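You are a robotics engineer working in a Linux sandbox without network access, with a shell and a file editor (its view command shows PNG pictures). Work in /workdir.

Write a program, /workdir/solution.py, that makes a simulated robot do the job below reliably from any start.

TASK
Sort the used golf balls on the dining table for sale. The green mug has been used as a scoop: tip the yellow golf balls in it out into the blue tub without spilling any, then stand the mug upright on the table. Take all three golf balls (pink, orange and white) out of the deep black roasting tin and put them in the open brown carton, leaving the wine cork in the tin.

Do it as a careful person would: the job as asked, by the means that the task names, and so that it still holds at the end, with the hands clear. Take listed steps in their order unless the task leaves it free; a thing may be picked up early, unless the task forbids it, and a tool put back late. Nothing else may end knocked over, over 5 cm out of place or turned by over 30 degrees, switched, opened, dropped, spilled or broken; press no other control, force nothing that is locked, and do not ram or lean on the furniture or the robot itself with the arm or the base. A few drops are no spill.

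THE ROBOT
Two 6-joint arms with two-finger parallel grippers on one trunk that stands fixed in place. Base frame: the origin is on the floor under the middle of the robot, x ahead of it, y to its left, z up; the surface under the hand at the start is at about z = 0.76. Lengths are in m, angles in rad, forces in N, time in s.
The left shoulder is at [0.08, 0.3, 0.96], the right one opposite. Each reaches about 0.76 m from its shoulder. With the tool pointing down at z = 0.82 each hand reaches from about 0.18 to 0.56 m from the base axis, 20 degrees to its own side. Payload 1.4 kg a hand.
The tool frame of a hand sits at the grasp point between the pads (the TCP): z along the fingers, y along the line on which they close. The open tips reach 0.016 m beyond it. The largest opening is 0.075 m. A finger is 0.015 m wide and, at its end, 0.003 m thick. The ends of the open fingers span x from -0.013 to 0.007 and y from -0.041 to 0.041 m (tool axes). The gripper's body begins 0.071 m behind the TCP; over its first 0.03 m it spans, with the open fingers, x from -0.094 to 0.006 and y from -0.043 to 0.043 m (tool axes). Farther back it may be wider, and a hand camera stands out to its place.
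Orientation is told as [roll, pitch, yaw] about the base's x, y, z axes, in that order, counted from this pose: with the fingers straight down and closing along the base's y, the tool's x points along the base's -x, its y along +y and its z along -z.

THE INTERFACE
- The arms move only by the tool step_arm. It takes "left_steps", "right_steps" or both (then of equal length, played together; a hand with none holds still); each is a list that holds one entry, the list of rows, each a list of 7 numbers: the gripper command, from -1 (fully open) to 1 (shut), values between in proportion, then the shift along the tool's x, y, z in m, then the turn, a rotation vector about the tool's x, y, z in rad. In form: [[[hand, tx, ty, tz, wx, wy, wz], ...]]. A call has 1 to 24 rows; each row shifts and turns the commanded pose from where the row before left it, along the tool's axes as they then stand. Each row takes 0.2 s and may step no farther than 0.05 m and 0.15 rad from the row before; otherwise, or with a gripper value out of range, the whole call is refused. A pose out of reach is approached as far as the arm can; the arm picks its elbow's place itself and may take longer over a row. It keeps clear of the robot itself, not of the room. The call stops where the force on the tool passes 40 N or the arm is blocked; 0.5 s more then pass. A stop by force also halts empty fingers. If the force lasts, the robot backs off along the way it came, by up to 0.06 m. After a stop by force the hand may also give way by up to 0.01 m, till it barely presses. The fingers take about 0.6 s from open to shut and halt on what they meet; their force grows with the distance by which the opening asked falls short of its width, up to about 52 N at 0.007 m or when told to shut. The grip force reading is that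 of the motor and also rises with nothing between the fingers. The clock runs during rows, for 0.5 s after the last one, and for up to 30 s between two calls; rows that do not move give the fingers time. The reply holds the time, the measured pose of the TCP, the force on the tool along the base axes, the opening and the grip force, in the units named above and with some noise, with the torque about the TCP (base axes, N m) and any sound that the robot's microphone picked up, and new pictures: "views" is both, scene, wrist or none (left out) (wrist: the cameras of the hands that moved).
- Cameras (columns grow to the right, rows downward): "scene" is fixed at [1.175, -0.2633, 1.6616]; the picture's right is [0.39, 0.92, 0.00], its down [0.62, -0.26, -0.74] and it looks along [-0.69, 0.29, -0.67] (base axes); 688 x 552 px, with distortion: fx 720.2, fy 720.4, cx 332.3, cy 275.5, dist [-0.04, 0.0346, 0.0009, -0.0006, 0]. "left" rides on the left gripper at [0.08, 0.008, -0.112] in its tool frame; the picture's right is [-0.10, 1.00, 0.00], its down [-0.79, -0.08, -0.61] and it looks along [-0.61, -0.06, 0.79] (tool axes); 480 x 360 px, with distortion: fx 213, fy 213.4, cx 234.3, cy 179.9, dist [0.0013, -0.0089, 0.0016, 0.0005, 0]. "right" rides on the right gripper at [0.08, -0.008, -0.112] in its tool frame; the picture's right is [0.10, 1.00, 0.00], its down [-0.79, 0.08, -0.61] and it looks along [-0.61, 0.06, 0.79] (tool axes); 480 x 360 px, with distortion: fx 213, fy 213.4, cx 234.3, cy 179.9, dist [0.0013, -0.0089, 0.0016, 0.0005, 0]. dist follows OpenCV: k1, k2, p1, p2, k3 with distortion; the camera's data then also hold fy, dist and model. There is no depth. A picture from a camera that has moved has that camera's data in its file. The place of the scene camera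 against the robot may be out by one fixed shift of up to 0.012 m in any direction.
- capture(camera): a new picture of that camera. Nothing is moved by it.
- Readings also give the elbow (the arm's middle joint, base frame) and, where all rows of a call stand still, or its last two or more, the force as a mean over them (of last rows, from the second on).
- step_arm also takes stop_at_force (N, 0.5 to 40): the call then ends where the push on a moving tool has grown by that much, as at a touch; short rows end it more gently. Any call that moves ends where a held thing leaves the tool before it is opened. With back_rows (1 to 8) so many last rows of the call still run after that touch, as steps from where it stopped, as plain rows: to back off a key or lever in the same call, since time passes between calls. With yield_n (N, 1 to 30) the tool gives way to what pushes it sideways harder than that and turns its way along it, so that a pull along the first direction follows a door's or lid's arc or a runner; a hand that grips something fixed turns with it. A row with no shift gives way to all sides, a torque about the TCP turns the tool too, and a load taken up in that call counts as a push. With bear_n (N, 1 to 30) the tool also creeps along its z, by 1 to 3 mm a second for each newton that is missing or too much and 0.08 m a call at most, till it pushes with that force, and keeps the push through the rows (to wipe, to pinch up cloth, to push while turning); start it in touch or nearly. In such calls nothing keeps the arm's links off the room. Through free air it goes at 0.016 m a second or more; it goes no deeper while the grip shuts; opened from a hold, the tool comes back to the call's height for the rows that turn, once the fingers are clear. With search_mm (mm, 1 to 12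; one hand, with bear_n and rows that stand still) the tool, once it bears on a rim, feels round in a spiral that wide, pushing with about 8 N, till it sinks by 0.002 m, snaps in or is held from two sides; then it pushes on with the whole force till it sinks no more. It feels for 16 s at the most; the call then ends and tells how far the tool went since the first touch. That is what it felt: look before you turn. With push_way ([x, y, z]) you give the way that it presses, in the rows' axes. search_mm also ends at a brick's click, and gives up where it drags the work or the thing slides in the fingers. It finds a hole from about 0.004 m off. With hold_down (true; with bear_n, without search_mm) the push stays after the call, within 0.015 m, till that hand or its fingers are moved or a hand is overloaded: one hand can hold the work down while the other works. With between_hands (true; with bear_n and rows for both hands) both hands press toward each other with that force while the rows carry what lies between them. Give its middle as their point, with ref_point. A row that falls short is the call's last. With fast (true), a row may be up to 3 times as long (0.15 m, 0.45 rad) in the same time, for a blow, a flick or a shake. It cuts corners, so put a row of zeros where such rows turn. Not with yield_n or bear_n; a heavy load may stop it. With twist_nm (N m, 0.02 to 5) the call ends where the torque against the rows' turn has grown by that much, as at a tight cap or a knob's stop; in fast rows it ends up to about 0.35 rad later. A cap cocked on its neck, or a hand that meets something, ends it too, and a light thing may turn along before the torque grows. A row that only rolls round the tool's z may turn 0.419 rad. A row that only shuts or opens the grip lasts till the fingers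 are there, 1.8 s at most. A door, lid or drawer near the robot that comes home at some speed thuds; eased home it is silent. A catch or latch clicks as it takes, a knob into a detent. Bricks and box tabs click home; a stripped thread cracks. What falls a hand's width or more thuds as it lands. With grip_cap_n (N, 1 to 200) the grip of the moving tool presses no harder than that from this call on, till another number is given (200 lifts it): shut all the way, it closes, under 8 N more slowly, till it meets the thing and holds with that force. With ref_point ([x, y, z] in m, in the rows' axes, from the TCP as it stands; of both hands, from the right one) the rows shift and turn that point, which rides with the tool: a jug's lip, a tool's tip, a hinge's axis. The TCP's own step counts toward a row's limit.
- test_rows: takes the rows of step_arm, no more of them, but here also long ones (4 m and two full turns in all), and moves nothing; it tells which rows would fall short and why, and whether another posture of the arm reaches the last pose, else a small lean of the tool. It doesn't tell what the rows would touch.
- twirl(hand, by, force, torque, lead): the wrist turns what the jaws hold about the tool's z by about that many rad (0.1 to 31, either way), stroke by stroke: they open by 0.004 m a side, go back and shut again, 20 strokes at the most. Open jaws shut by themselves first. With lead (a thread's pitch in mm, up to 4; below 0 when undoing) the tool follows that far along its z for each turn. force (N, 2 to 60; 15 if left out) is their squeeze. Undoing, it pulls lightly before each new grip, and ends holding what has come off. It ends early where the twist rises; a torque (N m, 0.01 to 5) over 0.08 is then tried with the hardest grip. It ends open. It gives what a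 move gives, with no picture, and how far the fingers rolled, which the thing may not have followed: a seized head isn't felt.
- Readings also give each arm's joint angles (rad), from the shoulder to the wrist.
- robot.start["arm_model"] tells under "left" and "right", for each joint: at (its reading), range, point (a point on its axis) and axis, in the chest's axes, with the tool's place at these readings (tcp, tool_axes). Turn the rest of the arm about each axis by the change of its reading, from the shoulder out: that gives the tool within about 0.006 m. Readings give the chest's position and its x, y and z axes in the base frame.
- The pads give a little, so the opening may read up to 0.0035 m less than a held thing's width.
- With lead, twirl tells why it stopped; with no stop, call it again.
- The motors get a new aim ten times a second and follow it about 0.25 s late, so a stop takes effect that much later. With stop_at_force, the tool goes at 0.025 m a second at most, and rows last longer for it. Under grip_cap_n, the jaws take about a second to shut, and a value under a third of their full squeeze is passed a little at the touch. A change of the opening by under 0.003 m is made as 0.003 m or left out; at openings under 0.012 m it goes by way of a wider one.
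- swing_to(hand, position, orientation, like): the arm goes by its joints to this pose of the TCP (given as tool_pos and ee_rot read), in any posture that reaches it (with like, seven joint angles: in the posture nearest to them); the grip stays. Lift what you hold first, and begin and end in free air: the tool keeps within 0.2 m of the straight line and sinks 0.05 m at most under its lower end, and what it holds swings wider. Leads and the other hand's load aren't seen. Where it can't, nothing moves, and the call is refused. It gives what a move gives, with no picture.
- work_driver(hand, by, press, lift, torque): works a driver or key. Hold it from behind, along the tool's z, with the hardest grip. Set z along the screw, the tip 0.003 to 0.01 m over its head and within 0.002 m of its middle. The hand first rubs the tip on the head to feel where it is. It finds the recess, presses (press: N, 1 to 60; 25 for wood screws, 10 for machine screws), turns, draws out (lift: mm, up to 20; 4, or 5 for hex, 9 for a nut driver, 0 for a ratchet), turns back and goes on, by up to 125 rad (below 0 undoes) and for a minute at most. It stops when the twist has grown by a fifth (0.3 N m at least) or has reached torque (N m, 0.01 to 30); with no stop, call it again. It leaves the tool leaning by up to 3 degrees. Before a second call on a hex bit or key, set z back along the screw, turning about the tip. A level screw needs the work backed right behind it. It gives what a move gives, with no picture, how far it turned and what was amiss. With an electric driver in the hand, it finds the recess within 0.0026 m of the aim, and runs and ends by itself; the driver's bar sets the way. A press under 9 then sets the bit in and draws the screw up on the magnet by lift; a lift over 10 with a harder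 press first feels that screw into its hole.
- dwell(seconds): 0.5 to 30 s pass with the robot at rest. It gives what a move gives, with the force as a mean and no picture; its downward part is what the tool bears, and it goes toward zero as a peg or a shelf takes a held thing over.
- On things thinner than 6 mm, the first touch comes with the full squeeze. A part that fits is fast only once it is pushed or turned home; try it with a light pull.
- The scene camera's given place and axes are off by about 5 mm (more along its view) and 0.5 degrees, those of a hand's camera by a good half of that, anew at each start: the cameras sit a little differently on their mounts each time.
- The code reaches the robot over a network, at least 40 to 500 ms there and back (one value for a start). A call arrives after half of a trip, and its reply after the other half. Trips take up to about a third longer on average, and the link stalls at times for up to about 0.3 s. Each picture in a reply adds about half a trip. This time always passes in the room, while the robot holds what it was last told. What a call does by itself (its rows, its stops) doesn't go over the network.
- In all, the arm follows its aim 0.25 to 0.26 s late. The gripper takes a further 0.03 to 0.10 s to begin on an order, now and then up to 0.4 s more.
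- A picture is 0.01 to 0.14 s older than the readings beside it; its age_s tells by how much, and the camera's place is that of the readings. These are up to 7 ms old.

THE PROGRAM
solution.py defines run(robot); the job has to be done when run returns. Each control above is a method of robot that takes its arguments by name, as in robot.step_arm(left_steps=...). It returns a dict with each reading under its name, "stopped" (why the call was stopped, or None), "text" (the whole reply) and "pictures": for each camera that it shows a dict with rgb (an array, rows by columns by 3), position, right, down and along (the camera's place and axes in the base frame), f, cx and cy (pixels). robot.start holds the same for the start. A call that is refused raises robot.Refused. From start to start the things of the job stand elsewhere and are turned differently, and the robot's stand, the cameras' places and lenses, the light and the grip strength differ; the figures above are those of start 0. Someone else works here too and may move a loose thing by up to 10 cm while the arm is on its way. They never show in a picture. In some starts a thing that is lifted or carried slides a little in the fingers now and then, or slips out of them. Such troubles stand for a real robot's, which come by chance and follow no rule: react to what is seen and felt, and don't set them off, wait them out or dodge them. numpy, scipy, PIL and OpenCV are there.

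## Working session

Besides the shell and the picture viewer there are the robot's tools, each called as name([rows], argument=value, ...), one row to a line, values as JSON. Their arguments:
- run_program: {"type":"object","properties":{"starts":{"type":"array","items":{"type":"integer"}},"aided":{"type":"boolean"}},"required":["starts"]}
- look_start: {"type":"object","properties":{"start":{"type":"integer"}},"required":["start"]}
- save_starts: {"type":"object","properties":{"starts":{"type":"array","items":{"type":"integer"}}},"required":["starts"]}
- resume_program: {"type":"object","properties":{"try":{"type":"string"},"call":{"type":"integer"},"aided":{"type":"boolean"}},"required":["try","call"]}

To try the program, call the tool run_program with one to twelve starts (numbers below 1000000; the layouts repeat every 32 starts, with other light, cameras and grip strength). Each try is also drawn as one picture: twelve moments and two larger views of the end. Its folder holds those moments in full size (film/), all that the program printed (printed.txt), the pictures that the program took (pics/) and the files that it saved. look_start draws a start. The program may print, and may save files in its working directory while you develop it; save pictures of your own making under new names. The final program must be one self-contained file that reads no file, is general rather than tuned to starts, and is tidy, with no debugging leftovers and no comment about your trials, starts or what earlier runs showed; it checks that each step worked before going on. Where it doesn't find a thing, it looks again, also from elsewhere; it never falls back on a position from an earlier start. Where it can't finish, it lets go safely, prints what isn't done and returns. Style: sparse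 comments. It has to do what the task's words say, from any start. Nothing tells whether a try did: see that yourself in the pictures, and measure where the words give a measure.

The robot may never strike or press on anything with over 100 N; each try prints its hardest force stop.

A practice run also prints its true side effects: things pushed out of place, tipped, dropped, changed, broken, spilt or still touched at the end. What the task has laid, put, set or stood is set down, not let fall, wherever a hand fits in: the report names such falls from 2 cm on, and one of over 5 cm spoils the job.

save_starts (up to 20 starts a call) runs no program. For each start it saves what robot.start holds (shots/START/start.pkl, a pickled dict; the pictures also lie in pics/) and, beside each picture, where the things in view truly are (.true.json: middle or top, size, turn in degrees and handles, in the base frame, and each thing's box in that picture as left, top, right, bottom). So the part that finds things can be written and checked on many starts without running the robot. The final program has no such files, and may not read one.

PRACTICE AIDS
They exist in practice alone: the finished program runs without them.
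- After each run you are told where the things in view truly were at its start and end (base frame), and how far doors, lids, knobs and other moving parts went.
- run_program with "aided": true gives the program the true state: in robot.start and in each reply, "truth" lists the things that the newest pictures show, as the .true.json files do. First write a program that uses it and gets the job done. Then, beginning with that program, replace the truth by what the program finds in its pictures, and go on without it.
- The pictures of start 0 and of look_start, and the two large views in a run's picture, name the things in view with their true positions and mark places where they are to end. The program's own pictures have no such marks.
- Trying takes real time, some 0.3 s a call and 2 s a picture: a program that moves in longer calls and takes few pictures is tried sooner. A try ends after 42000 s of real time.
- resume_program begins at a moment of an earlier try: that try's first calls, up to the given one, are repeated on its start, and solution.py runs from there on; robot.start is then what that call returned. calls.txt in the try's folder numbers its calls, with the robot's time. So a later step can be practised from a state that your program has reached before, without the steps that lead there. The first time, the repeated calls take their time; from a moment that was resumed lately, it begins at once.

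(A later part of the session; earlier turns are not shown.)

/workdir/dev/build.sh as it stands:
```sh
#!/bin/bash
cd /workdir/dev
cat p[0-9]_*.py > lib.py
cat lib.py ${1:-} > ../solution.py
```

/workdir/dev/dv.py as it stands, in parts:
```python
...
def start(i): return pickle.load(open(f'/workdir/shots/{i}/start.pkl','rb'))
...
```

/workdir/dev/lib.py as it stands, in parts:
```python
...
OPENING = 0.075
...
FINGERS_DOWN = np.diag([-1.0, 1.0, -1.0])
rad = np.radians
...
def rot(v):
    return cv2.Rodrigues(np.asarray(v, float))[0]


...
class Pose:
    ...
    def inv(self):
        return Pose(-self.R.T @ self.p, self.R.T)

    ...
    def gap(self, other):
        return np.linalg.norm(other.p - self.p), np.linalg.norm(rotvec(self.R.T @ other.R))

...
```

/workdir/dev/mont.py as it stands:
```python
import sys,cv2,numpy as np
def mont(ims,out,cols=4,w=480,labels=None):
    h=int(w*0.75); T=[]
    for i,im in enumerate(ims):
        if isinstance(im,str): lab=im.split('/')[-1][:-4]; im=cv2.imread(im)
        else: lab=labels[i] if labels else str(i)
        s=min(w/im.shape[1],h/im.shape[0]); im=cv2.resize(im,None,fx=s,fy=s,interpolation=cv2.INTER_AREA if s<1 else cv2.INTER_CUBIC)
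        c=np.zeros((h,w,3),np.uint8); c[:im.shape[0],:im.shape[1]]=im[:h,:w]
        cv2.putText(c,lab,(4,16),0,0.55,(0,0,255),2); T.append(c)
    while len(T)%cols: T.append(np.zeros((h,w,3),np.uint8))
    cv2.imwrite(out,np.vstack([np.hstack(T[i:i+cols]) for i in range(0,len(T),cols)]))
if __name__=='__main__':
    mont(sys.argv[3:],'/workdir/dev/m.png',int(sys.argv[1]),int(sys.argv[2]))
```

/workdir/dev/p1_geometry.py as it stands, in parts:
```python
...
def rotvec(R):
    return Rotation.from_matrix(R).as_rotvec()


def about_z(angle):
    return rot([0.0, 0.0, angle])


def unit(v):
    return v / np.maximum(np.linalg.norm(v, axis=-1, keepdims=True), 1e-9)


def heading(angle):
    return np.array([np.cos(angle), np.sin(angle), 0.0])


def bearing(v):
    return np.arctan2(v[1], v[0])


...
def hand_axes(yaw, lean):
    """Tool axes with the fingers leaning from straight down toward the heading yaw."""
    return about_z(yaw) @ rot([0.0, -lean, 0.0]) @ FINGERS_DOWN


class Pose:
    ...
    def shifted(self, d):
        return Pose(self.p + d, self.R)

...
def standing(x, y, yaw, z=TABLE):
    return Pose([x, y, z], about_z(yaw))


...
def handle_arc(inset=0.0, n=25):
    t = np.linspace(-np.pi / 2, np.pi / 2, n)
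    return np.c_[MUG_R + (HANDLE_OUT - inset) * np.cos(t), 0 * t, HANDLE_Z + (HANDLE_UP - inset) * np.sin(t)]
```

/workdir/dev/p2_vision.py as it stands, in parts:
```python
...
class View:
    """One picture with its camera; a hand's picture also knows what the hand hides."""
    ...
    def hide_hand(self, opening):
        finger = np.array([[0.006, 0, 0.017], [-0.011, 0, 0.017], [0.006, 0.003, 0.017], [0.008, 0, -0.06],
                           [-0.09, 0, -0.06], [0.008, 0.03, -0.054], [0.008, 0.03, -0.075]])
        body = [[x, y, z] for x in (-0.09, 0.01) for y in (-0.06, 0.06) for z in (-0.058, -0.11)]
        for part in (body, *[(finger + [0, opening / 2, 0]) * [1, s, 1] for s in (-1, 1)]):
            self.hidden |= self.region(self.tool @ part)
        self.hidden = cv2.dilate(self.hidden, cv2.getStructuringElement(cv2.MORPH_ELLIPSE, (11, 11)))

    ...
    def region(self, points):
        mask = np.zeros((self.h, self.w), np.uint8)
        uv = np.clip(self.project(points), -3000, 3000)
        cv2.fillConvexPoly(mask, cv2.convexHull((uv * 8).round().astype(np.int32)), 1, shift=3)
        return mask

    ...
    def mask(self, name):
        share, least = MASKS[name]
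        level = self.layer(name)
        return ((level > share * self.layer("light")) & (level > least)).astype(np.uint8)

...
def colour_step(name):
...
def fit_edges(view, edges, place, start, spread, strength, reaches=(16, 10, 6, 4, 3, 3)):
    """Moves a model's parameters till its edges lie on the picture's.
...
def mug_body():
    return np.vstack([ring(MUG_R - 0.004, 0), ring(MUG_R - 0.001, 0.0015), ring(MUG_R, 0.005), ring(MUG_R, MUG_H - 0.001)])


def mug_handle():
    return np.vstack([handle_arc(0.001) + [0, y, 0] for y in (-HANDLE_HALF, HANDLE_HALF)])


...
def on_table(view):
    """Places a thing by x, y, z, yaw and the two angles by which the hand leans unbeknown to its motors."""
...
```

View /workdir/dev/m.png

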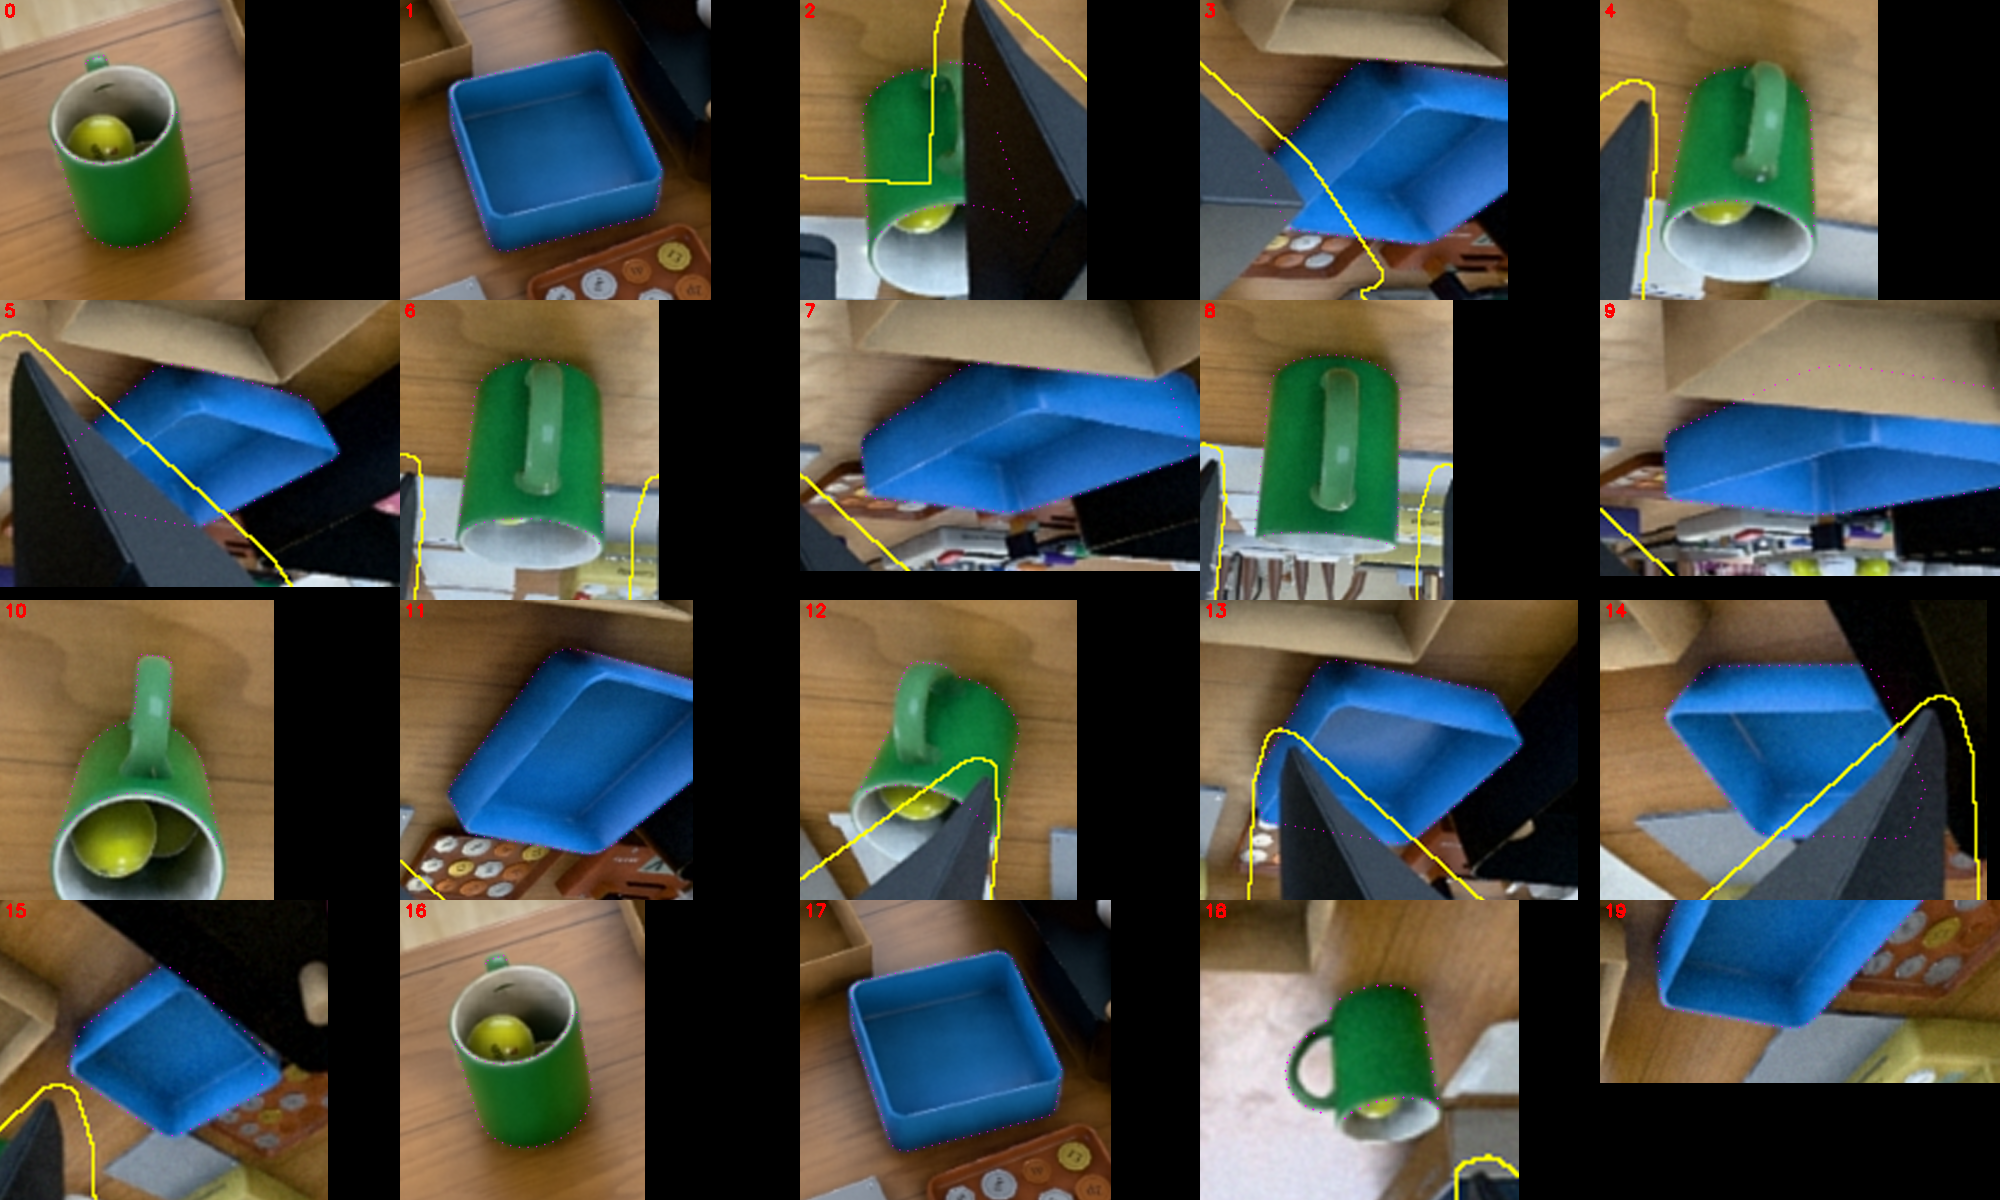

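```bash
cd /workdir/dev; python3 - <<'E'
s=open('p2_vision.py').read()
s=s.replace("body = [[x, y, z] for x in (-0.09, 0.01) for y in (-0.06, 0.06) for z in (-0.058, -0.11)]","body = [[x, y, z] for x in (-0.09, 0.006) for y in (-0.06, 0.06) for z in (-0.064, -0.11)]")
open('p2_vision.py','w').write(s)
E
cat > p4_arm.py <<'E'
# ---------------------------------------------------------------- arms

class Trouble(Exception):
    """A step did not work out."""


class Arm:
    JOINTS = [0, 1, 3, 4, 5, 6]

    def __init__(self, robot, side):
        self.robot, self.side = robot, side
        model, chest = robot.start["arm_model"][side], np.array(robot.start["chest position"])
        self.q0 = np.array(model["at"])[self.JOINTS]
        self.low, self.high = np.array(model["range"])[self.JOINTS].T
        self.points = np.array(model["point"])[self.JOINTS] + chest
        self.axes = unit(np.array(model["axis"])[self.JOINTS])
        self.tool0 = Pose(model["tcp"] + chest, Rotation.from_matrix(np.array(model["tool_axes"]).T).as_matrix())
        self.read(robot.start)
        self.aim = self.home = self.tool
        self.grip = -1.0

    def read(self, reply):
        turn = Rotation.from_euler("xyz", reply[self.side + "_ee_rot"]).as_matrix()
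        self.tool = Pose(reply[self.side + "_tool_pos"], turn @ FINGERS_DOWN)
        self.width = reply[self.side + "_grip_width"]
        self.q = np.array(reply[self.side + "_joint angles"])[self.JOINTS]
        self.reply = reply

    def forward(self, q):
        link, points, axes = Pose(np.zeros(3), np.eye(3)), [], []
        for point, axis, angle in zip(self.points, self.axes, q - self.q0):
            points.append(link @ point)
            axes.append(link.R @ axis)
            turn = rot(axis * angle)
            link = link @ Pose(point - turn @ point, turn)
        return link @ self.tool0, np.array(points), np.array(axes)

    def solve(self, pose, q=None):
        q = self.q0 if q is None else q
        for _ in range(30):
            tool, points, axes = self.forward(q)
            error = np.r_[pose.p - tool.p, 0.3 * cv2.Rodrigues(pose.R @ tool.R.T)[0].ravel()]
            if np.linalg.norm(error) < 5e-4:
                return q
            J = np.vstack([np.cross(axes, tool.p - points).T, 0.3 * axes.T])
            step = np.linalg.solve(J.T @ J + 1e-4 * np.eye(6), J.T @ error)
            q = np.clip(q + step * min(1.0, 0.5 / np.abs(step).max()), self.low, self.high)
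        return None

    def slack(self, q):
        """How far a posture is from the joints' ends and from a straight elbow, in rad."""
        if q is None:
            return -1.0
        return min((q - self.low).min(), (self.high - q).min(), q[2] - 0.35)

    def toward(self, point):
        return bearing(np.asarray(point) - self.points[0])

    def move(self, *poses, pace=0.035, turn=0.13, rest=1, **options):
        """Follows the poses; returns why it was stopped, or None."""
        rows, last = [], self.aim
        for pose in poses:
            length, angle = last.gap(pose)
            n = int(max(np.ceil(length / pace), np.ceil(angle / turn), 1))
            for i in range(n):
                step = last.toward(pose, i / n).inv() @ last.toward(pose, (i + 1) / n)
                rows.append(([self.grip, *step.p, *rotvec(step.R)], last.toward(pose, (i + 1) / n)))
            last = pose
        rows += [([self.grip] + [0.0] * 6, last)] * rest
        for i in range(0, len(rows), 24):
            part = rows[i:i + 24]
            steps = {self.side + "_steps": [[[float(v) for v in row] for row, _ in part]]}
            self.read(self.robot.step_arm(**steps, **options))
            self.aim = part[-1][1]
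            if self.reply["stopped"]:
                self.aim = self.tool
                return self.reply["stopped"]
        return None

    def trim(self, pose, within=0.003, tries=3):
        """Makes up for the soft joints' trailing till the tool reads as the pose."""
        for _ in range(tries):
            length, angle = self.tool.gap(pose)
            if length < within and angle < 10 * within:
                break
            shift = self.aim.p + 0.8 * (pose.p - self.tool.p) - pose.p
            spin = rotvec(self.aim.R @ pose.R.T) + 0.6 * rotvec(pose.R @ self.tool.R.T)
            shift *= min(1.0, 0.025 / max(np.linalg.norm(shift), 1e-6))
            spin *= min(1.0, 0.15 / max(np.linalg.norm(spin), 1e-6))
            if self.move(Pose(pose.p + shift, rot(spin) @ pose.R)):
                break

    def set_jaws(self, opening, rest=3):
        self.grip = float(np.clip(1 - 2 * opening / OPENING, -1, 1))
        self.move(rest=rest)

    def look(self):
        return View(self.robot.capture(camera=self.side)["pictures"][self.side], self.tool, self.width)


E
cat > devlog.py <<'E'
import pickle, traceback
np.set_printoptions(precision=4,suppress=True,linewidth=200)
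class Spy:
    def __init__(s,robot):
        s.r=robot; s.start=robot.start; s.Refused=robot.Refused; s.log=[('start',{},robot.start)]; s.truth=robot.start.get('truth')
    def __getattr__(s,n):
        f=getattr(s.r,n)
        def call(**kw):
            o=f(**kw); s.log.append((n,kw,o))
            if o.get('pictures') and 'truth' in o: s.truth=o['truth']
            if o.get('stopped'): print('   STOPPED',len(s.log)-1,o['stopped'])
            for k in o:
                if 'sound' in k or 'short' in k or 'heard' in k: print('   ',len(s.log)-1,k,o[k])
            return o
        return call
    def dump(s): pickle.dump(s.log,open('log.pkl','wb'))
def tpose(T,name):
    o=[t for t in T if t['name']==name][0]; y=rad(o['yaw']); c=np.array(o['centre'])
    if name=='mug': c=c-0.019*heading(y)
    if name=='roasting tin': y+=np.pi/2
    return standing(c[0],c[1],y)
def tell(T,*names):
    print('   truth',[(t['name'][:9],t['centre'],t.get('yaw'),t.get('tilt')) for t in T if any(n in t['name'] for n in names) and 'centre' in t])
def err(a,pose): return f"{((a.tool.p-pose.p)*1e3).round(1)} {np.degrees(rotvec(a.tool.R@pose.R.T)).round(1)} F{a.reply[a.side+'_force']} w{a.width} g{a.reply[a.side+'_grip_force']}"
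E
cat > e1.py <<'E'
def run(robot):
    spy=Spy(robot)
    try: exp(spy)
    except Exception: traceback.print_exc()
    spy.dump()
def exp(robot):
    A=Arm(robot,'right'); B=Arm(robot,'left')
    mug=tpose(robot.truth,'mug'); tub=tpose(robot.truth,'clean-ball tub')
    TH=rad(55); GR=Pose([0.067,0,0.043],hand_axes(np.pi,TH))
    def see(mug):
        v=A.look(); pl=on_table(v); x0=np.r_[mug.p,mug.yaw,0,0]
        x,met,seen=fit_edges(v,mug_edges,pl,x0,[.02,.02,.006,.1,.07,.07],colour_step('green'))
        print('mug',((x-x0)[:3]*1e3).round(1),np.degrees((x-x0)[3:]).round(1),round(met,2),round(seen,2))
        return Pose(x[:3],about_z(x[3])),rot([-x[4],-x[5],0])
    top=mug@Pose([0.03,0,0.19],hand_axes(np.pi,0.3))
    A.move(A.aim.shifted([0,0,.05]),top); mug,back=see(mug)
    for off in ([0.04,0,0.03],[0.012,0,0.008],[0,0,0]):
        g=mug@GR.shifted(off); g=Pose(g.p,back@g.R)
        A.move(g); print(err(A,g)); A.trim(g,0.002); print(err(A,g)); mug,back=see(mug)
        print('  tcp in mug',mug.inv()@A.tool.p)
    A.set_jaws(0,5); print('closed',err(A,g)); m2,back=see(mug)
    held=A.tool.inv()@Pose(A.tool.p+back@(m2.p-A.tool.p),back@m2.R)
    def inhand(held):
        v=A.look(); pl=lambda x:A.tool@Pose(x[:3],rot(x[3:]))@held
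        x,met,seen=fit_edges(v,mug_edges,pl,np.zeros(6),[.004,.002,.004,.05,.15,.05],colour_step('green'))
        print('held',(x[:3]*1e3).round(1),np.degrees(x[3:]).round(1),round(met,2),round(seen,2)); tell(robot.truth,'mug','golf')
    up=g.shifted([0,0,0.07]); A.move(up,pace=.015); print('lifted',err(A,up)); inhand(held)
    psi,phi=rad(105),rad(55)
    def mp(g,dz=0.0):
        Rm=rot(g*heading(psi+np.pi/2))@about_z(psi-phi+np.pi)
        lip=np.array([-.039*np.cos(phi),-.039*np.sin(phi),.095])
        z=max(0.82+dz,0.825+.095*np.cos(g))
        return Pose(np.r_[tub.p[:2],z]-0.03*heading(psi)-Rm@lip,Rm)
    for g in (0,40,70,85,95,105,112):
        t=mp(rad(g))@held.inv(); print(g,'slack',A.slack(A.solve(t)))
        A.move(t,pace=.02,turn=.08,rest=3); print(err(A,t)); A.trim(t,.004,2); print(err(A,t)); inhand(held); robot.capture(camera='scene'); tell(robot.truth,'mug','golf','tub')
    for g in (70,0): A.move(mp(rad(g))@held.inv())
    A.move(up); inhand(held)
    A.move(up.shifted([0,0,-.07]),pace=.01); print(err(A,up)); A.set_jaws(.075); A.move(up.shifted([-.05,0,0])); robot.capture(camera='scene')
E
./build.sh "devlog.py e1.py"
```

```text
(no output)
```

run_program(starts=[0], aided=true)

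```text
start 0: the program ran to its end; ended at 65 s after 58 calls; force stops 0; side effects: putt ball on the floor; picture: runs/004_start0/film.png
truly, at the start (base frame, m): mug middle [0.522, -0.235, 0.807], turned 180.0 degrees; clean-ball tub middle [0.572, 0.028, 0.782], turned 173.0 degrees; muddy golf ball middle [0.543, -0.222, 0.788], turned -77.0 degrees; golf ball middle [0.537, -0.248, 0.822], turned 21.0 degrees; dining table top [0.496, 0.015, 0.76], turned -90.0 degrees; muddy golf ball middle [0.426, 0.215, 0.785], turned -90.0 degrees; sale carton middle [0.421, -0.065, 0.782], turned -90.0 degrees; muddy golf ball middle [0.566, 0.215, 0.785], turned -90.0 degrees; muddy golf ball middle [0.496, 0.215, 0.785], turned -90.0 degrees; roasting tin middle [0.493, 0.215, 0.797], turned -90.0 degrees; wine cork middle [0.606, 0.15, 0.786], turned -90.0 degrees; monoxide detector test button middle [0.666, 0.301, 0.797], slid to -0.0 (shut 0.0, open 0.003); monoxide detector middle [0.699, 0.33, 0.777], turned -90.0 degrees; battery tester middle [0.691, 0.184, 0.777], turned -90.0 degrees; food pouch middle [0.715, -0.295, 0.767]; monoxide detector battery flap middle [0.726, 0.33, 0.798], turned to -0.0 degrees (shut 0.0, open 120.0)
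truly, at the end (base frame, m): mug middle [0.537, -0.228, 0.807], turned -176.0 degrees; clean-ball tub middle [0.573, 0.043, 0.782], turned 173.0 degrees; muddy golf ball middle [0.491, -0.075, 0.781], turned 32.0 degrees; dining table top [0.496, 0.015, 0.76], turned -90.0 degrees; muddy golf ball middle [0.426, 0.215, 0.785], turned -90.0 degrees; sale carton middle [0.42, -0.065, 0.782], turned -90.0 degrees; muddy golf ball middle [0.566, 0.215, 0.785], turned -90.0 degrees; muddy golf ball middle [0.496, 0.215, 0.785], turned -90.0 degrees; roasting tin middle [0.493, 0.215, 0.797], turned -90.0 degrees; wine cork middle [0.606, 0.15, 0.786], turned -90.0 degrees; monoxide detector test button middle [0.666, 0.301, 0.797], slid to -0.0 (shut 0.0, open 0.003); monoxide detector middle [0.699, 0.33, 0.777], turned -90.0 degrees; food pouch middle [0.715, -0.295, 0.767]; battery tester middle [0.691, 0.184, 0.777], turned -90.0 degrees; monoxide detector battery flap middle [0.726, 0.33, 0.798], turned to -0.0 degrees (shut 0.0, open 120.0); muddy golf ball middle [0.68, 0.471, 0.784], turned -5.0 degrees
truly, parts that move: monoxide detector test button slides from 0 (shut) to 3 (open) mm: -0 at the start, -0 to -0 on the way, -0 at the end; monoxide detector battery flap turns from 0 (shut) to 120 (open) degrees: -0 at the start, -0 to -0 on the way, -0 at the end; label printer balls button slides from 0 (shut) to 3 (open) mm: -0 at the start, -0 to -0 on the way, -0 at the end; label printer wine button slides from 0 (shut) to 3 (open) mm: -0 at the start, -0 to -0 on the way, -0 at the end; label printer freezer button slides from 0 (shut) to 3 (open) mm: -0 at the start, -0 to -0 on the way, -0 at the end
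ruth [('mug', [0.575, -0.09, 0.872], -176.0, 101), ('clean-bal', [0.573, 0.043, 0.782], 173.0, 0), ('muddy gol', [0.491, -0.075, 0.781], 32.0, 42), ('golf ball', [0.494, -0.248, 0.781], 165.0, 74), ('muddy gol', [0.426, 0.215, 0.785], -90.0, 0), ('muddy gol', [0.566, 0.215, 0.785], -90.0, 0), ('muddy gol', [0.496, 0.215, 0.785], -90.0, 0)]
105 slack 0.3599029774820748
[ -0.2  -0.5 -20.2] [0.3 3.7 1.6] F[-3.1, -3.2, -0.3] w0.0138 g51.9
[-0.1 -1.7 -7.2] [-1.3  1.2  0.2] F[2.0, 1.7, -3.8] w0.0138 g51.8
held [  5.1   0.4 -10.5] [-2.5 -0.8  1.8] 0.49 0.48
   truth [('mug', [0.571, -0.08, 0.883], 178.0, 112), ('muddy gol', [0.491, -0.075, 0.781], 32.0, 42), ('golf ball', [0.494, -0.248, 0.781], 165.0, 74), ('muddy gol', [0.426, 0.215, 0.785], -90.0, 0), ('muddy gol', [0.566, 0.215, 0.785], -90.0, 0), ('muddy gol', [0.496, 0.215, 0.785], -90.0, 0)]
   truth [('mug', [0.571, -0.08, 0.883], 178.0, 112), ('clean-bal', [0.573, 0.043, 0.782], 173.0, 0), ('muddy gol', [0.491, -0.075, 0.781], 32.0, 42), ('golf ball', [0.494, -0.248, 0.781], 165.0, 74), ('muddy gol', [0.426, 0.215, 0.785], -90.0, 0), ('muddy gol', [0.566, 0.215, 0.785], -90.0, 0), ('muddy gol', [0.496, 0.215, 0.785], -90.0, 0)]
112 slack 0.2785059324632906
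[  2.6   1.1 -13.3] [-0.1  2.6  2.1] F[-0.6, -0.2, -0.2] w0.0138 g52.2
[-0.9 -1.4 -6.3] [-0.7  1.2  0. ] F[-1.2, -2.0, -2.4] w0.0138 g52.3
held [ 5.   0.1 -8.7] [-0.9 15.1  0.6] 0.64 0.62
   truth [('mug', [0.569, -0.069, 0.892], 175.0, 118), ('muddy gol', [0.491, -0.075, 0.781], 32.0, 42), ('golf ball', [0.494, -0.248, 0.781], 165.0, 74), ('muddy gol', [0.426, 0.215, 0.785], -90.0, 0), ('muddy gol', [0.566, 0.215, 0.785], -90.0, 0), ('muddy gol', [0.496, 0.215, 0.785], -90.0, 0)]
   truth [('mug', [0.569, -0.069, 0.892], 175.0, 118), ('clean-bal', [0.573, 0.043, 0.782], 173.0, 0), ('muddy gol', [0.491, -0.075, 0.781], 32.0, 42), ('golf ball', [0.494, -0.248, 0.781], 165.0, 74), ('muddy gol', [0.426, 0.215, 0.785], -90.0, 0), ('muddy gol', [0.566, 0.215, 0.785], -90.0, 0), ('muddy gol', [0.496, 0.215, 0.785], -90.0, 0)]
held [ 7.2  0.2 -4.8] [-1.4 12.2  1.4] 0.59 0.6
   truth [('mug', [0.499, -0.229, 0.815], -174.0, 10), ('muddy gol', [0.491, -0.075, 0.781], 32.0, 42), ('golf ball', [0.439, -0.35, 0.781], 111.0, 135), ('muddy gol', [0.426, 0.215, 0.785], -90.0, 0), ('muddy gol', [0.566, 0.215, 0.785], -90.0, 0), ('muddy gol', [0.496, 0.215, 0.785], -90.0, 0)]
    55 heard thud, thud
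[ 17.    5.9 -40.1] [ 1.  -6.  -0.2] F[-2.9, -0.9, 8.0] w0.0138 g52.2
```

```bash
cd /workdir; grep -v "^   truth" runs/004_start0/printed.txt | head -50; grep "^   truth" runs/004_start0/printed.txt | cut -c1-210 | head -12;  python3 dev/mont.py 5 400 $(ls runs/004_start0/pics/*.png | grep -v 000_ | head -20)
```

```text
mug [ 1.1  6.4 -2.9] [ 0.4 -0.1  2.9] 0.9 1.0
[2.  0.  4.6] [ 0.7 -0.5 -0.2] F[2.8, 0.5, 0.5] w0.075 g0.1
[-0.5 -0.6  0. ] [ 0.2  0.2 -0.1] F[1.6, -0.8, 1.5] w0.075 g0.1
mug [-5.3  0.6  8.9] [ 4.9 -1.9  4. ] 0.94 1.0
  tcp in mug [ 0.1019 -0.0075  0.0641]
[-3.9 -0.7 -0.4] [-0.1  0.6 -0.4] F[-2.6, -0.7, 2.1] w0.075 g0.1
[0.3 1.  1.1] [ 0.2  0.1 -0. ] F[-2.0, -0.2, 2.2] w0.075 g0.0
mug [ 2.2 -1.2 -0.7] [-0.  -0.7  5.3] 0.84 0.95
  tcp in mug [ 0.0807 -0.0023  0.0528]
[-3.5  0.  -1.3] [ 0.3  0.6 -0.2] F[-3.0, -0.6, 2.1] w0.075 g0.1
[-0.7  0.3  0.8] [ 0.3  0.1 -0. ] F[-2.6, -0.6, 1.5] w0.075 g0.1
mug [1.9 0.  2.4] [ 4.6 -0.9  3.5] 0.9 0.97
  tcp in mug [ 0.0693 -0.0061  0.0414]
closed [-0.1 -1.   0.4] [-0.3 -0.1 -0.2] F[-1.5, -1.3, 2.3] w0.0138 g51.7
mug [ 8.9 -0.2 -1.3] [ 1.  -0.3  2.9] 0.98 0.49
lifted [-13.1  -2.3 -21.9] [-1.   3.9 -0.2] F[0.9, -1.8, -5.8] w0.0138 g51.8
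held [ 7.   0.2 -4.6] [-0.8 13.4  0.4] 0.6 0.62
0 slack 1.1045913794750726
[ -5.  -10.2  -8.4] [-1.5  1.7 -1.8] F[-3.5, -2.5, -0.3] w0.0138 g51.8
[-4.5 -0.1 -7.7] [-0.8  2.  -0.2] F[-4.9, -2.1, -2.7] w0.0138 g51.9
held [10.9  0.3 -9.4] [-0.4  9.3 -1. ] 0.64 0.58
40 slack 1.2834982774350672
[-18.8  -7.1 -28.9] [-1.5  5.8  0.1] F[-3.7, -2.1, -4.8] w0.0138 g51.8
[ -4.2  -0.9 -15. ] [-0.5  1.6  0.2] F[4.4, 2.6, -4.0] w0.0138 g51.8
held [  6.9   0.3 -13.5] [-0.6  6.2 -1.1] 0.57 0.54
70 slack 0.8569927573993317
[-12.4  -1.5 -25.8] [0.  5.4 1.4] F[-4.0, -5.3, -3.0] w0.0138 g51.9
[ 1.   0.8 -3.6] [-0.2  0.9  0.3] F[1.2, 1.6, -3.2] w0.0138 g51.9
held [ 9.8  0.3 -8.1] [-0.5 10.1 -1. ] 0.57 0.6
85 slack 0.6320974841561462
[ -6.1   0.6 -25.4] [0.3 5.3 1.7] F[-2.3, -4.1, -3.4] w0.0138 g51.5
[ 2.4  0.9 -6.2] [-0.3  0.5  0.2] F[2.9, 2.7, -5.7] w0.0138 g52.5
held [  6.9   0.3 -10.5] [-0.4  8.6 -1. ] 0.57 0.56
95 slack 0.4906402336318112
[ -4.7  -2.3 -21.6] [0.2 4.1 1.4] F[-3.1, -4.4, -1.9] w0.0138 g52.1
[ 1.  -0.  -5.3] [-0.5  1.2  0.4] F[-2.3, -4.1, -3.9] w0.0138 g52.0
held [ 7.2  0.2 -9. ] [-0.8 13.6  0.2] 0.58 0.61
105 slack 0.3599029774820748
[ -0.2  -0.5 -20.2] [0.3 3.7 1.6] F[-3.1, -3.2, -0.3] w0.0138 g51.9
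[-0.1 -1.7 -7.2] [-1.3  1.2  0.2] F[2.0, 1.7, -3.8] w0.0138 g51.8
held [  5.1   0.4 -10.5] [-2.5 -0.8  1.8] 0.49 0.48
112 slack 0.2785059324632906
[  2.6   1.1 -13.3] [-0.1  2.6  2.1] F[-0.6, -0.2, -0.2] w0.0138 g52.2
[-0.9 -1.4 -6.3] [-0.7  1.2  0. ] F[-1.2, -2.0, -2.4] w0.0138 g52.3
held [ 5.   0.1 -8.7] [-0.9 15.1  0.6] 0.64 0.62
held [ 7.2  0.2 -4.8] [-1.4 12.2  1.4] 0.59 0.6
    55 heard thud, thud
[ 17.    5.9 -40.1] [ 1.  -6.  -0.2] F[-2.9, -0.9, 8.0] w0.0138 g52.2
   truth [('mug', [0.498, -0.239, 0.815], -176.0, 10), ('muddy gol', [0.515, -0.226, 0.793], -64.0, 38), ('golf ball', [0.522, -0.25, 0.827], 125.0, 95), ('muddy gol', [0.426, 0.215, 0.785], -90.0, 0), ('muddy 
   truth [('mug', [0.558, -0.073, 0.817], -137.0, 12), ('muddy gol', [0.561, -0.052, 0.794], -25.0, 37), ('golf ball', [0.584, -0.067, 0.827], 159.0, 98), ('muddy gol', [0.426, 0.215, 0.785], -90.0, 0), ('muddy
   truth [('mug', [0.558, -0.073, 0.817], -137.0, 12), ('clean-bal', [0.573, 0.042, 0.782], 173.0, 0), ('muddy gol', [0.561, -0.052, 0.794], -25.0, 37), ('golf ball', [0.584, -0.067, 0.827], 159.0, 98), ('muddy
   truth [('mug', [0.567, -0.112, 0.844], -147.0, 46), ('muddy gol', [0.575, -0.109, 0.814], 10.0, 76), ('golf ball', [0.585, -0.078, 0.842], -124.0, 49), ('muddy gol', [0.426, 0.215, 0.785], -90.0, 0), ('muddy
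   truth [('mug', [0.567, -0.112, 0.844], -147.0, 46), ('clean-bal', [0.573, 0.043, 0.782], 173.0, 0), ('golf ball', [0.585, -0.078, 0.842], -124.0, 49), ('muddy gol', [0.426, 0.215, 0.785], -90.0, 0), ('muddy 
   truth [('mug', [0.576, -0.11, 0.87], -162.0, 76), ('golf ball', [0.588, -0.079, 0.854], -103.0, 100), ('muddy gol', [0.426, 0.215, 0.785], -90.0, 0), ('muddy gol', [0.566, 0.215, 0.785], -90.0, 0), ('muddy g
   truth [('mug', [0.576, -0.11, 0.87], -162.0, 76), ('clean-bal', [0.573, 0.043, 0.782], 173.0, 0), ('muddy gol', [0.426, 0.215, 0.785], -90.0, 0), ('muddy gol', [0.566, 0.215, 0.785], -90.0, 0), ('muddy gol',
   truth [('mug', [0.577, -0.1, 0.869], -171.0, 91), ('muddy gol', [0.491, -0.075, 0.781], 35.0, 43), ('golf ball', [0.493, -0.17, 0.781], 173.0, 9), ('muddy gol', [0.426, 0.215, 0.785], -90.0, 0), ('muddy gol'
   truth [('mug', [0.577, -0.1, 0.869], -171.0, 91), ('clean-bal', [0.573, 0.043, 0.782], 173.0, 0), ('muddy gol', [0.491, -0.075, 0.781], 32.0, 42), ('golf ball', [0.493, -0.196, 0.781], 151.0, 71), ('muddy go
   truth [('mug', [0.575, -0.09, 0.872], -176.0, 101), ('muddy gol', [0.491, -0.075, 0.781], 32.0, 42), ('golf ball', [0.494, -0.248, 0.781], 165.0, 74), ('muddy gol', [0.426, 0.215, 0.785], -90.0, 0), ('muddy 
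   truth [('mug', [0.575, -0.09, 0.872], -176.0, 101), ('clean-bal', [0.573, 0.043, 0.782], 173.0, 0), ('muddy gol', [0.491, -0.075, 0.781], 32.0, 42), ('golf ball', [0.494, -0.248, 0.781], 165.0, 74), ('muddy 
   truth [('mug', [0.571, -0.08, 0.883], 178.0, 112), ('muddy gol', [0.491, -0.075, 0.781], 32.0, 42), ('golf ball', [0.494, -0.248, 0.781], 165.0, 74), ('muddy gol', [0.426, 0.215, 0.785], -90.0, 0), ('muddy g
```

View /workdir/dev/m.png

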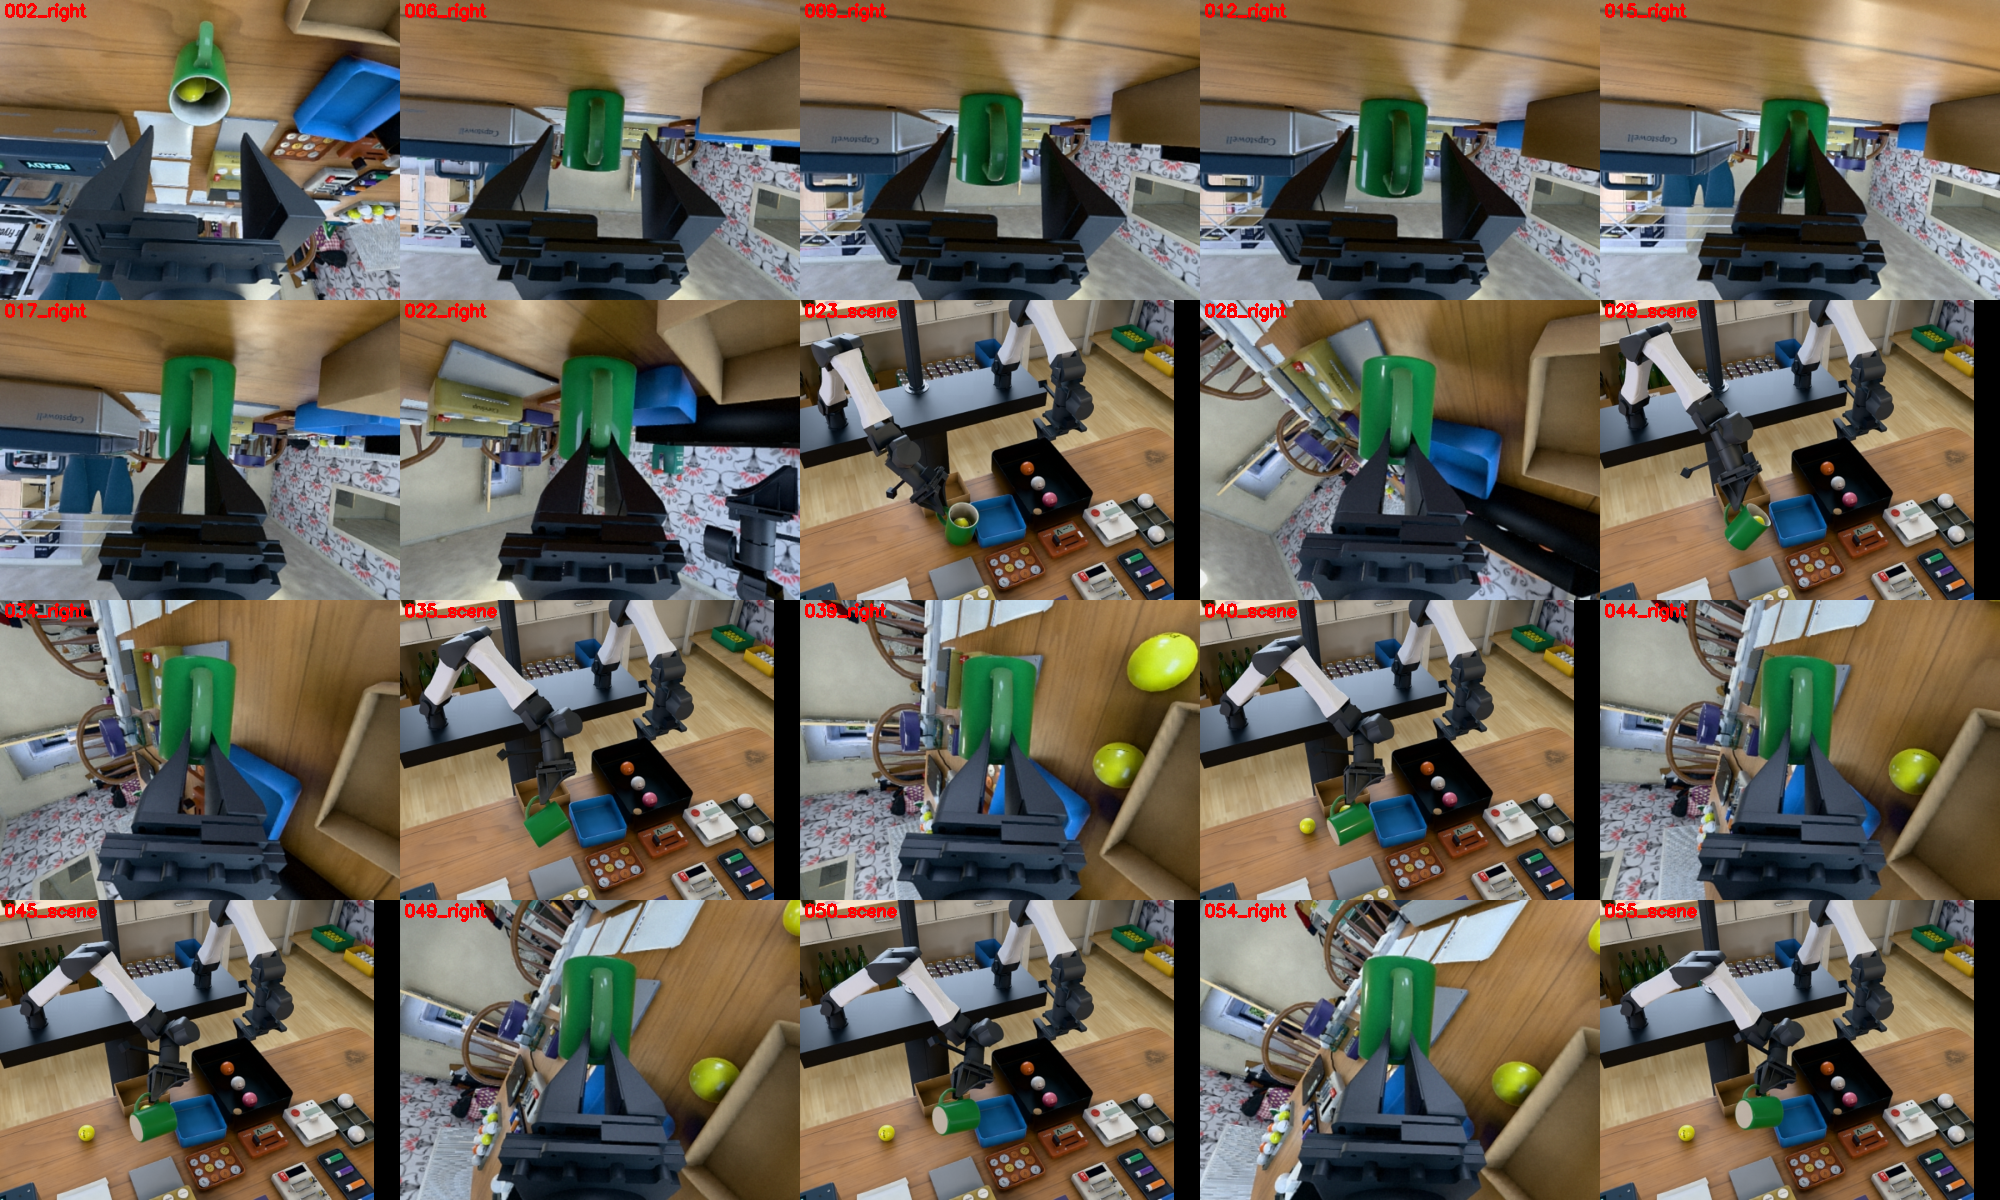

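```bash
cd /workdir/dev; cat > p3_find.py <<'E'
# ---------------------------------------------------------------- finding things

def mug_in_hand(view, guess):
    """The mug's pose in the tool frame, if its handle is between the fingers."""
    green = view.mask("green").astype(np.float32)
    pivot = guess.inv() @ np.zeros(3)
    probes = np.vstack([mug_body()[::4], mug_handle()[::3]])
    tries = []
    for pitch in rad([-10, 0, 10, 20, 30, 45]):
        for grip in [pivot, *handle_arc(0.006, 9)[1:]]:
            turn = rot([0, pitch, 0]) @ guess.R
            held = Pose(-turn @ grip, turn)
            drawn = view.region(view.tool @ held @ probes) * (1 - view.hidden)
            round_it = cv2.dilate(drawn, np.ones((41, 41), np.uint8)) * (1 - view.hidden)
            tries.append(((green * drawn).sum() / max(drawn.sum() + (green * (round_it - drawn)).sum(), 1), held))
    best = (0.0, None)
    for _, held in sorted(tries, key=lambda t: -t[0])[:3]:
        def place(x):
            return view.tool @ Pose(x[:3], rot(x[3:])) @ held
        x, met, seen = fit_edges(view, mug_edges, place, np.zeros(6), [0.01, 0.003, 0.01, 0.04, 0.2, 0.04],
                                 colour_step("green"))
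        if seen > 0.25 and met > best[0]:
            best = (met, view.tool.inv() @ place(x))
    return best[1], best[0]


E
cat > e2.py <<'E'
def run(robot):
    spy=Spy(robot)
    try: exp(spy)
    except Exception: traceback.print_exc()
    spy.dump()
def exp(robot):
    A=Arm(robot,'right'); B=Arm(robot,'left')
    A.move(A.aim.shifted([0,0,.05]))
    def see(mug,s=.03):
        v=A.look(); pl=on_table(v); x0=np.r_[mug.p,mug.yaw,0,0]
        x,met,seen=fit_edges(v,mug_edges,pl,x0,[.02,.02,.006,s,.07,.07],colour_step('green'))
        return Pose(x[:3],about_z(x[3])),rot([-x[4],-x[5],0])
    for r,z,th in ((.067,.043,55),(.067,.056,55),(.062,.068,55),(.055,.078,55)):
        print('==== variant',r,z,th)
        robot.capture(camera='scene')
        mug=tpose(robot.truth,'mug'); GR=Pose([r,0,z],hand_axes(np.pi,rad(th)))
        for off in ([0.04,0,0.03],[0.012,0,0.008],[0,0,0]):
            g=mug@GR.shifted(off)
            if off[0]<.03: g=Pose(g.p,back@g.R)
            A.move(g); A.trim(g,0.002); mug,back=see(mug,.01)
        print('  tcp in mug',mug.inv()@A.tool.p)
        A.set_jaws(0,5); print('closed',err(A,g)); held=GR.inv(); base=A.aim
        for dz in (0,.02,.035,.05,.07,.09,.09):
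            A.move(base.shifted([0,0,dz]),pace=.01,rest=2); v=A.look(); h,met=mug_in_hand(v,held)
            m=[t for t in robot.truth if t['name']=='mug'][0]
            if h is None: print('none'); continue
            held=h; t=held.inv()
            print(dz,'rise',round(A.tool.p[2]-g.p[2],4),'tcp in mug',(t.p*1e3).round(1),'rot',np.degrees(rotvec(t.R@GR.R.T)).round(1),round(met,2),'true',m['centre'],m['tilt'],m['foot_top_z'],A.width)
        down=standing(*mug.p[:2],mug.yaw)@held.inv()
        A.move(down.shifted([0,0,.03]),down,pace=.01); A.set_jaws(.075); A.move(down.shifted([-.04,0,0.03]))
E
./build.sh "devlog.py e2.py"
```

```text
(no output)
```

run_program(starts=[0], aided=true)

```text
start 0: the program ran to its end; ended at 125 s after 116 calls; force stops 0; side effects: none; picture: runs/005_start0/film.png
truly, at the start (base frame, m): mug middle [0.522, -0.235, 0.807], turned 180.0 degrees; clean-ball tub middle [0.572, 0.028, 0.782], turned 173.0 degrees; muddy golf ball middle [0.543, -0.222, 0.788], turned -77.0 degrees; golf ball middle [0.537, -0.248, 0.822], turned 21.0 degrees; dining table top [0.496, 0.015, 0.76], turned -90.0 degrees; muddy golf ball middle [0.426, 0.215, 0.785], turned -90.0 degrees; sale carton middle [0.421, -0.065, 0.782], turned -90.0 degrees; muddy golf ball middle [0.566, 0.215, 0.785], turned -90.0 degrees; muddy golf ball middle [0.496, 0.215, 0.785], turned -90.0 degrees; roasting tin middle [0.493, 0.215, 0.797], turned -90.0 degrees; wine cork middle [0.606, 0.15, 0.786], turned -90.0 degrees; monoxide detector test button middle [0.666, 0.301, 0.797], slid to -0.0 (shut 0.0, open 0.003); monoxide detector middle [0.699, 0.33, 0.777], turned -90.0 degrees; battery tester middle [0.691, 0.184,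 0.777], turned -90.0 degrees; food pouch middle [0.715, -0.295, 0.767]; monoxide detector battery flap middle [0.726, 0.33, 0.798], turned to -0.0 degrees (shut 0.0, open 120.0)
truly, at the end (base frame, m): mug middle [0.454, -0.201, 0.807], turned 140.0 degrees; clean-ball tub middle [0.572, 0.028, 0.782], turned 173.0 degrees; golf ball middle [0.468, -0.2, 0.822], turned -58.0 degrees; dining table top [0.496, 0.015, 0.76], turned -90.0 degrees; muddy golf ball middle [0.426, 0.215, 0.785], turned -90.0 degrees; sale carton middle [0.421, -0.065, 0.782], turned -90.0 degrees; muddy golf ball middle [0.566, 0.215, 0.785], turned -90.0 degrees; muddy golf ball middle [0.496, 0.215, 0.785], turned -90.0 degrees; roasting tin middle [0.493, 0.215, 0.797], turned -90.0 degrees; wine cork middle [0.606, 0.15, 0.786], turned -90.0 degrees; monoxide detector test button middle [0.666, 0.301, 0.797], slid to -0.0 (shut 0.0, open 0.003); food pouch middle [0.715, -0.295, 0.767]; monoxide detector middle [0.699, 0.33, 0.777], turned -90.0 degrees; twenty pence coin middle [0.681, -0.014, 0.765], turned 134.0 degrees; label printer balls button middle [0.771, -0.156, 0.812], slid to -0.0 (shut 0.0, open 0.003); battery tester middle [0.691, 0.184, 0.777], turned -90.0 degrees
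truly, parts that move: monoxide detector test button slides from 0 (shut) to 3 (open) mm: -0 at the start, -0 to -0 on the way, -0 at the end; monoxide detector battery flap turns from 0 (shut) to 120 (open) degrees: -0 at the start, -0 to -0 on the way, -0 at the end; label printer balls button slides from 0 (shut) to 3 (open) mm: -0 at the start, -0 to -0 on the way, -0 at the end; label printer wine button slides from 0 (shut) to 3 (open) mm: -0 at the start, -0 to -0 on the way, -0 at the end
59, 0.865] 0.0134
0.05 rise 0.0145 tcp in mug [72.  -0.4 62. ] rot [-1.  -4.3  0. ] 0.96 true [0.497, -0.238, 0.815] 8 [0.759, 0.871] 0.0134
0.07 rise 0.0349 tcp in mug [70.4 -0.4 62.1] rot [-1.  -4.7 -0. ] 0.92 true [0.499, -0.237, 0.835] 8 [0.78, 0.891] 0.0134
0.09 rise 0.0551 tcp in mug [69.8  0.  61.4] rot [-1.1 -4.5 -0.1] 0.92 true [0.499, -0.237, 0.855] 8 [0.8, 0.911] 0.0134
0.09 rise 0.0551 tcp in mug [69.4 -0.1 61.8] rot [-1.2 -5.  -0.3] 0.94 true [0.499, -0.237, 0.855] 8 [0.8, 0.911] 0.0134
==== variant 0.062 0.068 55
  tcp in mug [ 0.0628 -0.0015  0.067 ]
closed [ 0.4 -0.2 -0.2] [-0.   0.2 -0.3] F[-2.0, -1.4, 1.0] w0.0138 g52.3
0 rise -0.0002 tcp in mug [63.1  0.7 74.6] rot [-1.5 -6.1 -0.3] 0.95 true [0.525, -0.229, 0.808] 0 [0.76, 0.855] 0.0138
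0.02 rise 0.0052 tcp in mug [63.1  1.  75.1] rot [-2.  -6.5 -0.5] 0.97 true [0.515, -0.231, 0.81] 3 [0.759, 0.861] 0.0138
0.035 rise 0.009 tcp in mug [64.9  0.1 74.1] rot [-1.6 -5.  -0.7] 0.9 true [0.504, -0.232, 0.812] 6 [0.758, 0.866] 0.0138
0.05 rise 0.0161 tcp in mug [64.9 -0.1 74.2] rot [-1.3 -4.6 -0.7] 0.92 true [0.496, -0.233, 0.817] 8 [0.761, 0.873] 0.0138
0.07 rise 0.0372 tcp in mug [63.5 -0.2 74.4] rot [-1.5 -5.  -1. ] 0.97 true [0.498, -0.232, 0.838] 8 [0.782, 0.894] 0.0138
0.09 rise 0.0546 tcp in mug [62.1 -0.  73.9] rot [-2.  -5.  -1.2] 0.98 true [0.499, -0.231, 0.855] 8 [0.799, 0.912] 0.0138
0.09 rise 0.0546 tcp in mug [62.  -0.2 74.1] rot [-2.  -5.2 -1.4] 0.98 true [0.499, -0.231, 0.855] 8 [0.799, 0.912] 0.0138
==== variant 0.055 0.078 55
  tcp in mug [0.0563 0.002  0.0756]
closed [-0.1  0.1  0.2] [ 0.1 -0.  -0. ] F[-1.2, -1.8, -0.5] w0.0212 g52.5
0 rise 0.0002 tcp in mug [54.8  1.4 83. ] rot [-0.1 -4.6 -1.1] 0.96 true [0.509, -0.212, 0.807] 0 [0.76, 0.855] 0.0212
0.02 rise 0.0038 tcp in mug [55.   1.3 83.1] rot [ 0.  -4.9 -1.1] 0.99 true [0.501, -0.214, 0.809] 2 [0.759, 0.859] 0.0212
0.035 rise 0.0117 tcp in mug [54.9  0.8 81.2] rot [-0.1  0.3 -1.5] 0.93 true [0.491, -0.215, 0.814] 8 [0.757, 0.871] 0.0212
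0.05 rise 0.0255 tcp in mug [55.4  0.2 75. ] rot [ 0.7 16.6 -1.7] 1.0 true [0.483, -0.211, 0.824] 24 [0.755, 0.893] 0.021
0.07 rise 0.0415 tcp in mug [54.3  0.9 64.7] rot [ 1.1 46.7 -0.8] 0.65 true [0.464, -0.205, 0.839] 53 [0.762, 0.916] 0.0204
0.09 rise 0.0611 tcp in mug [54.2  0.7 44.7] rot [ 1.3 46.7 -1.5] 0.6 true [0.466, -0.203, 0.858] 53 [0.781, 0.935] 0.0204
0.09 rise 0.0611 tcp in mug [54.4  0.5 44.9] rot [ 1.4 46.7 -1.8] 0.64 true [0.466, -0.203, 0.858] 53 [0.781, 0.935] 0.0204
```

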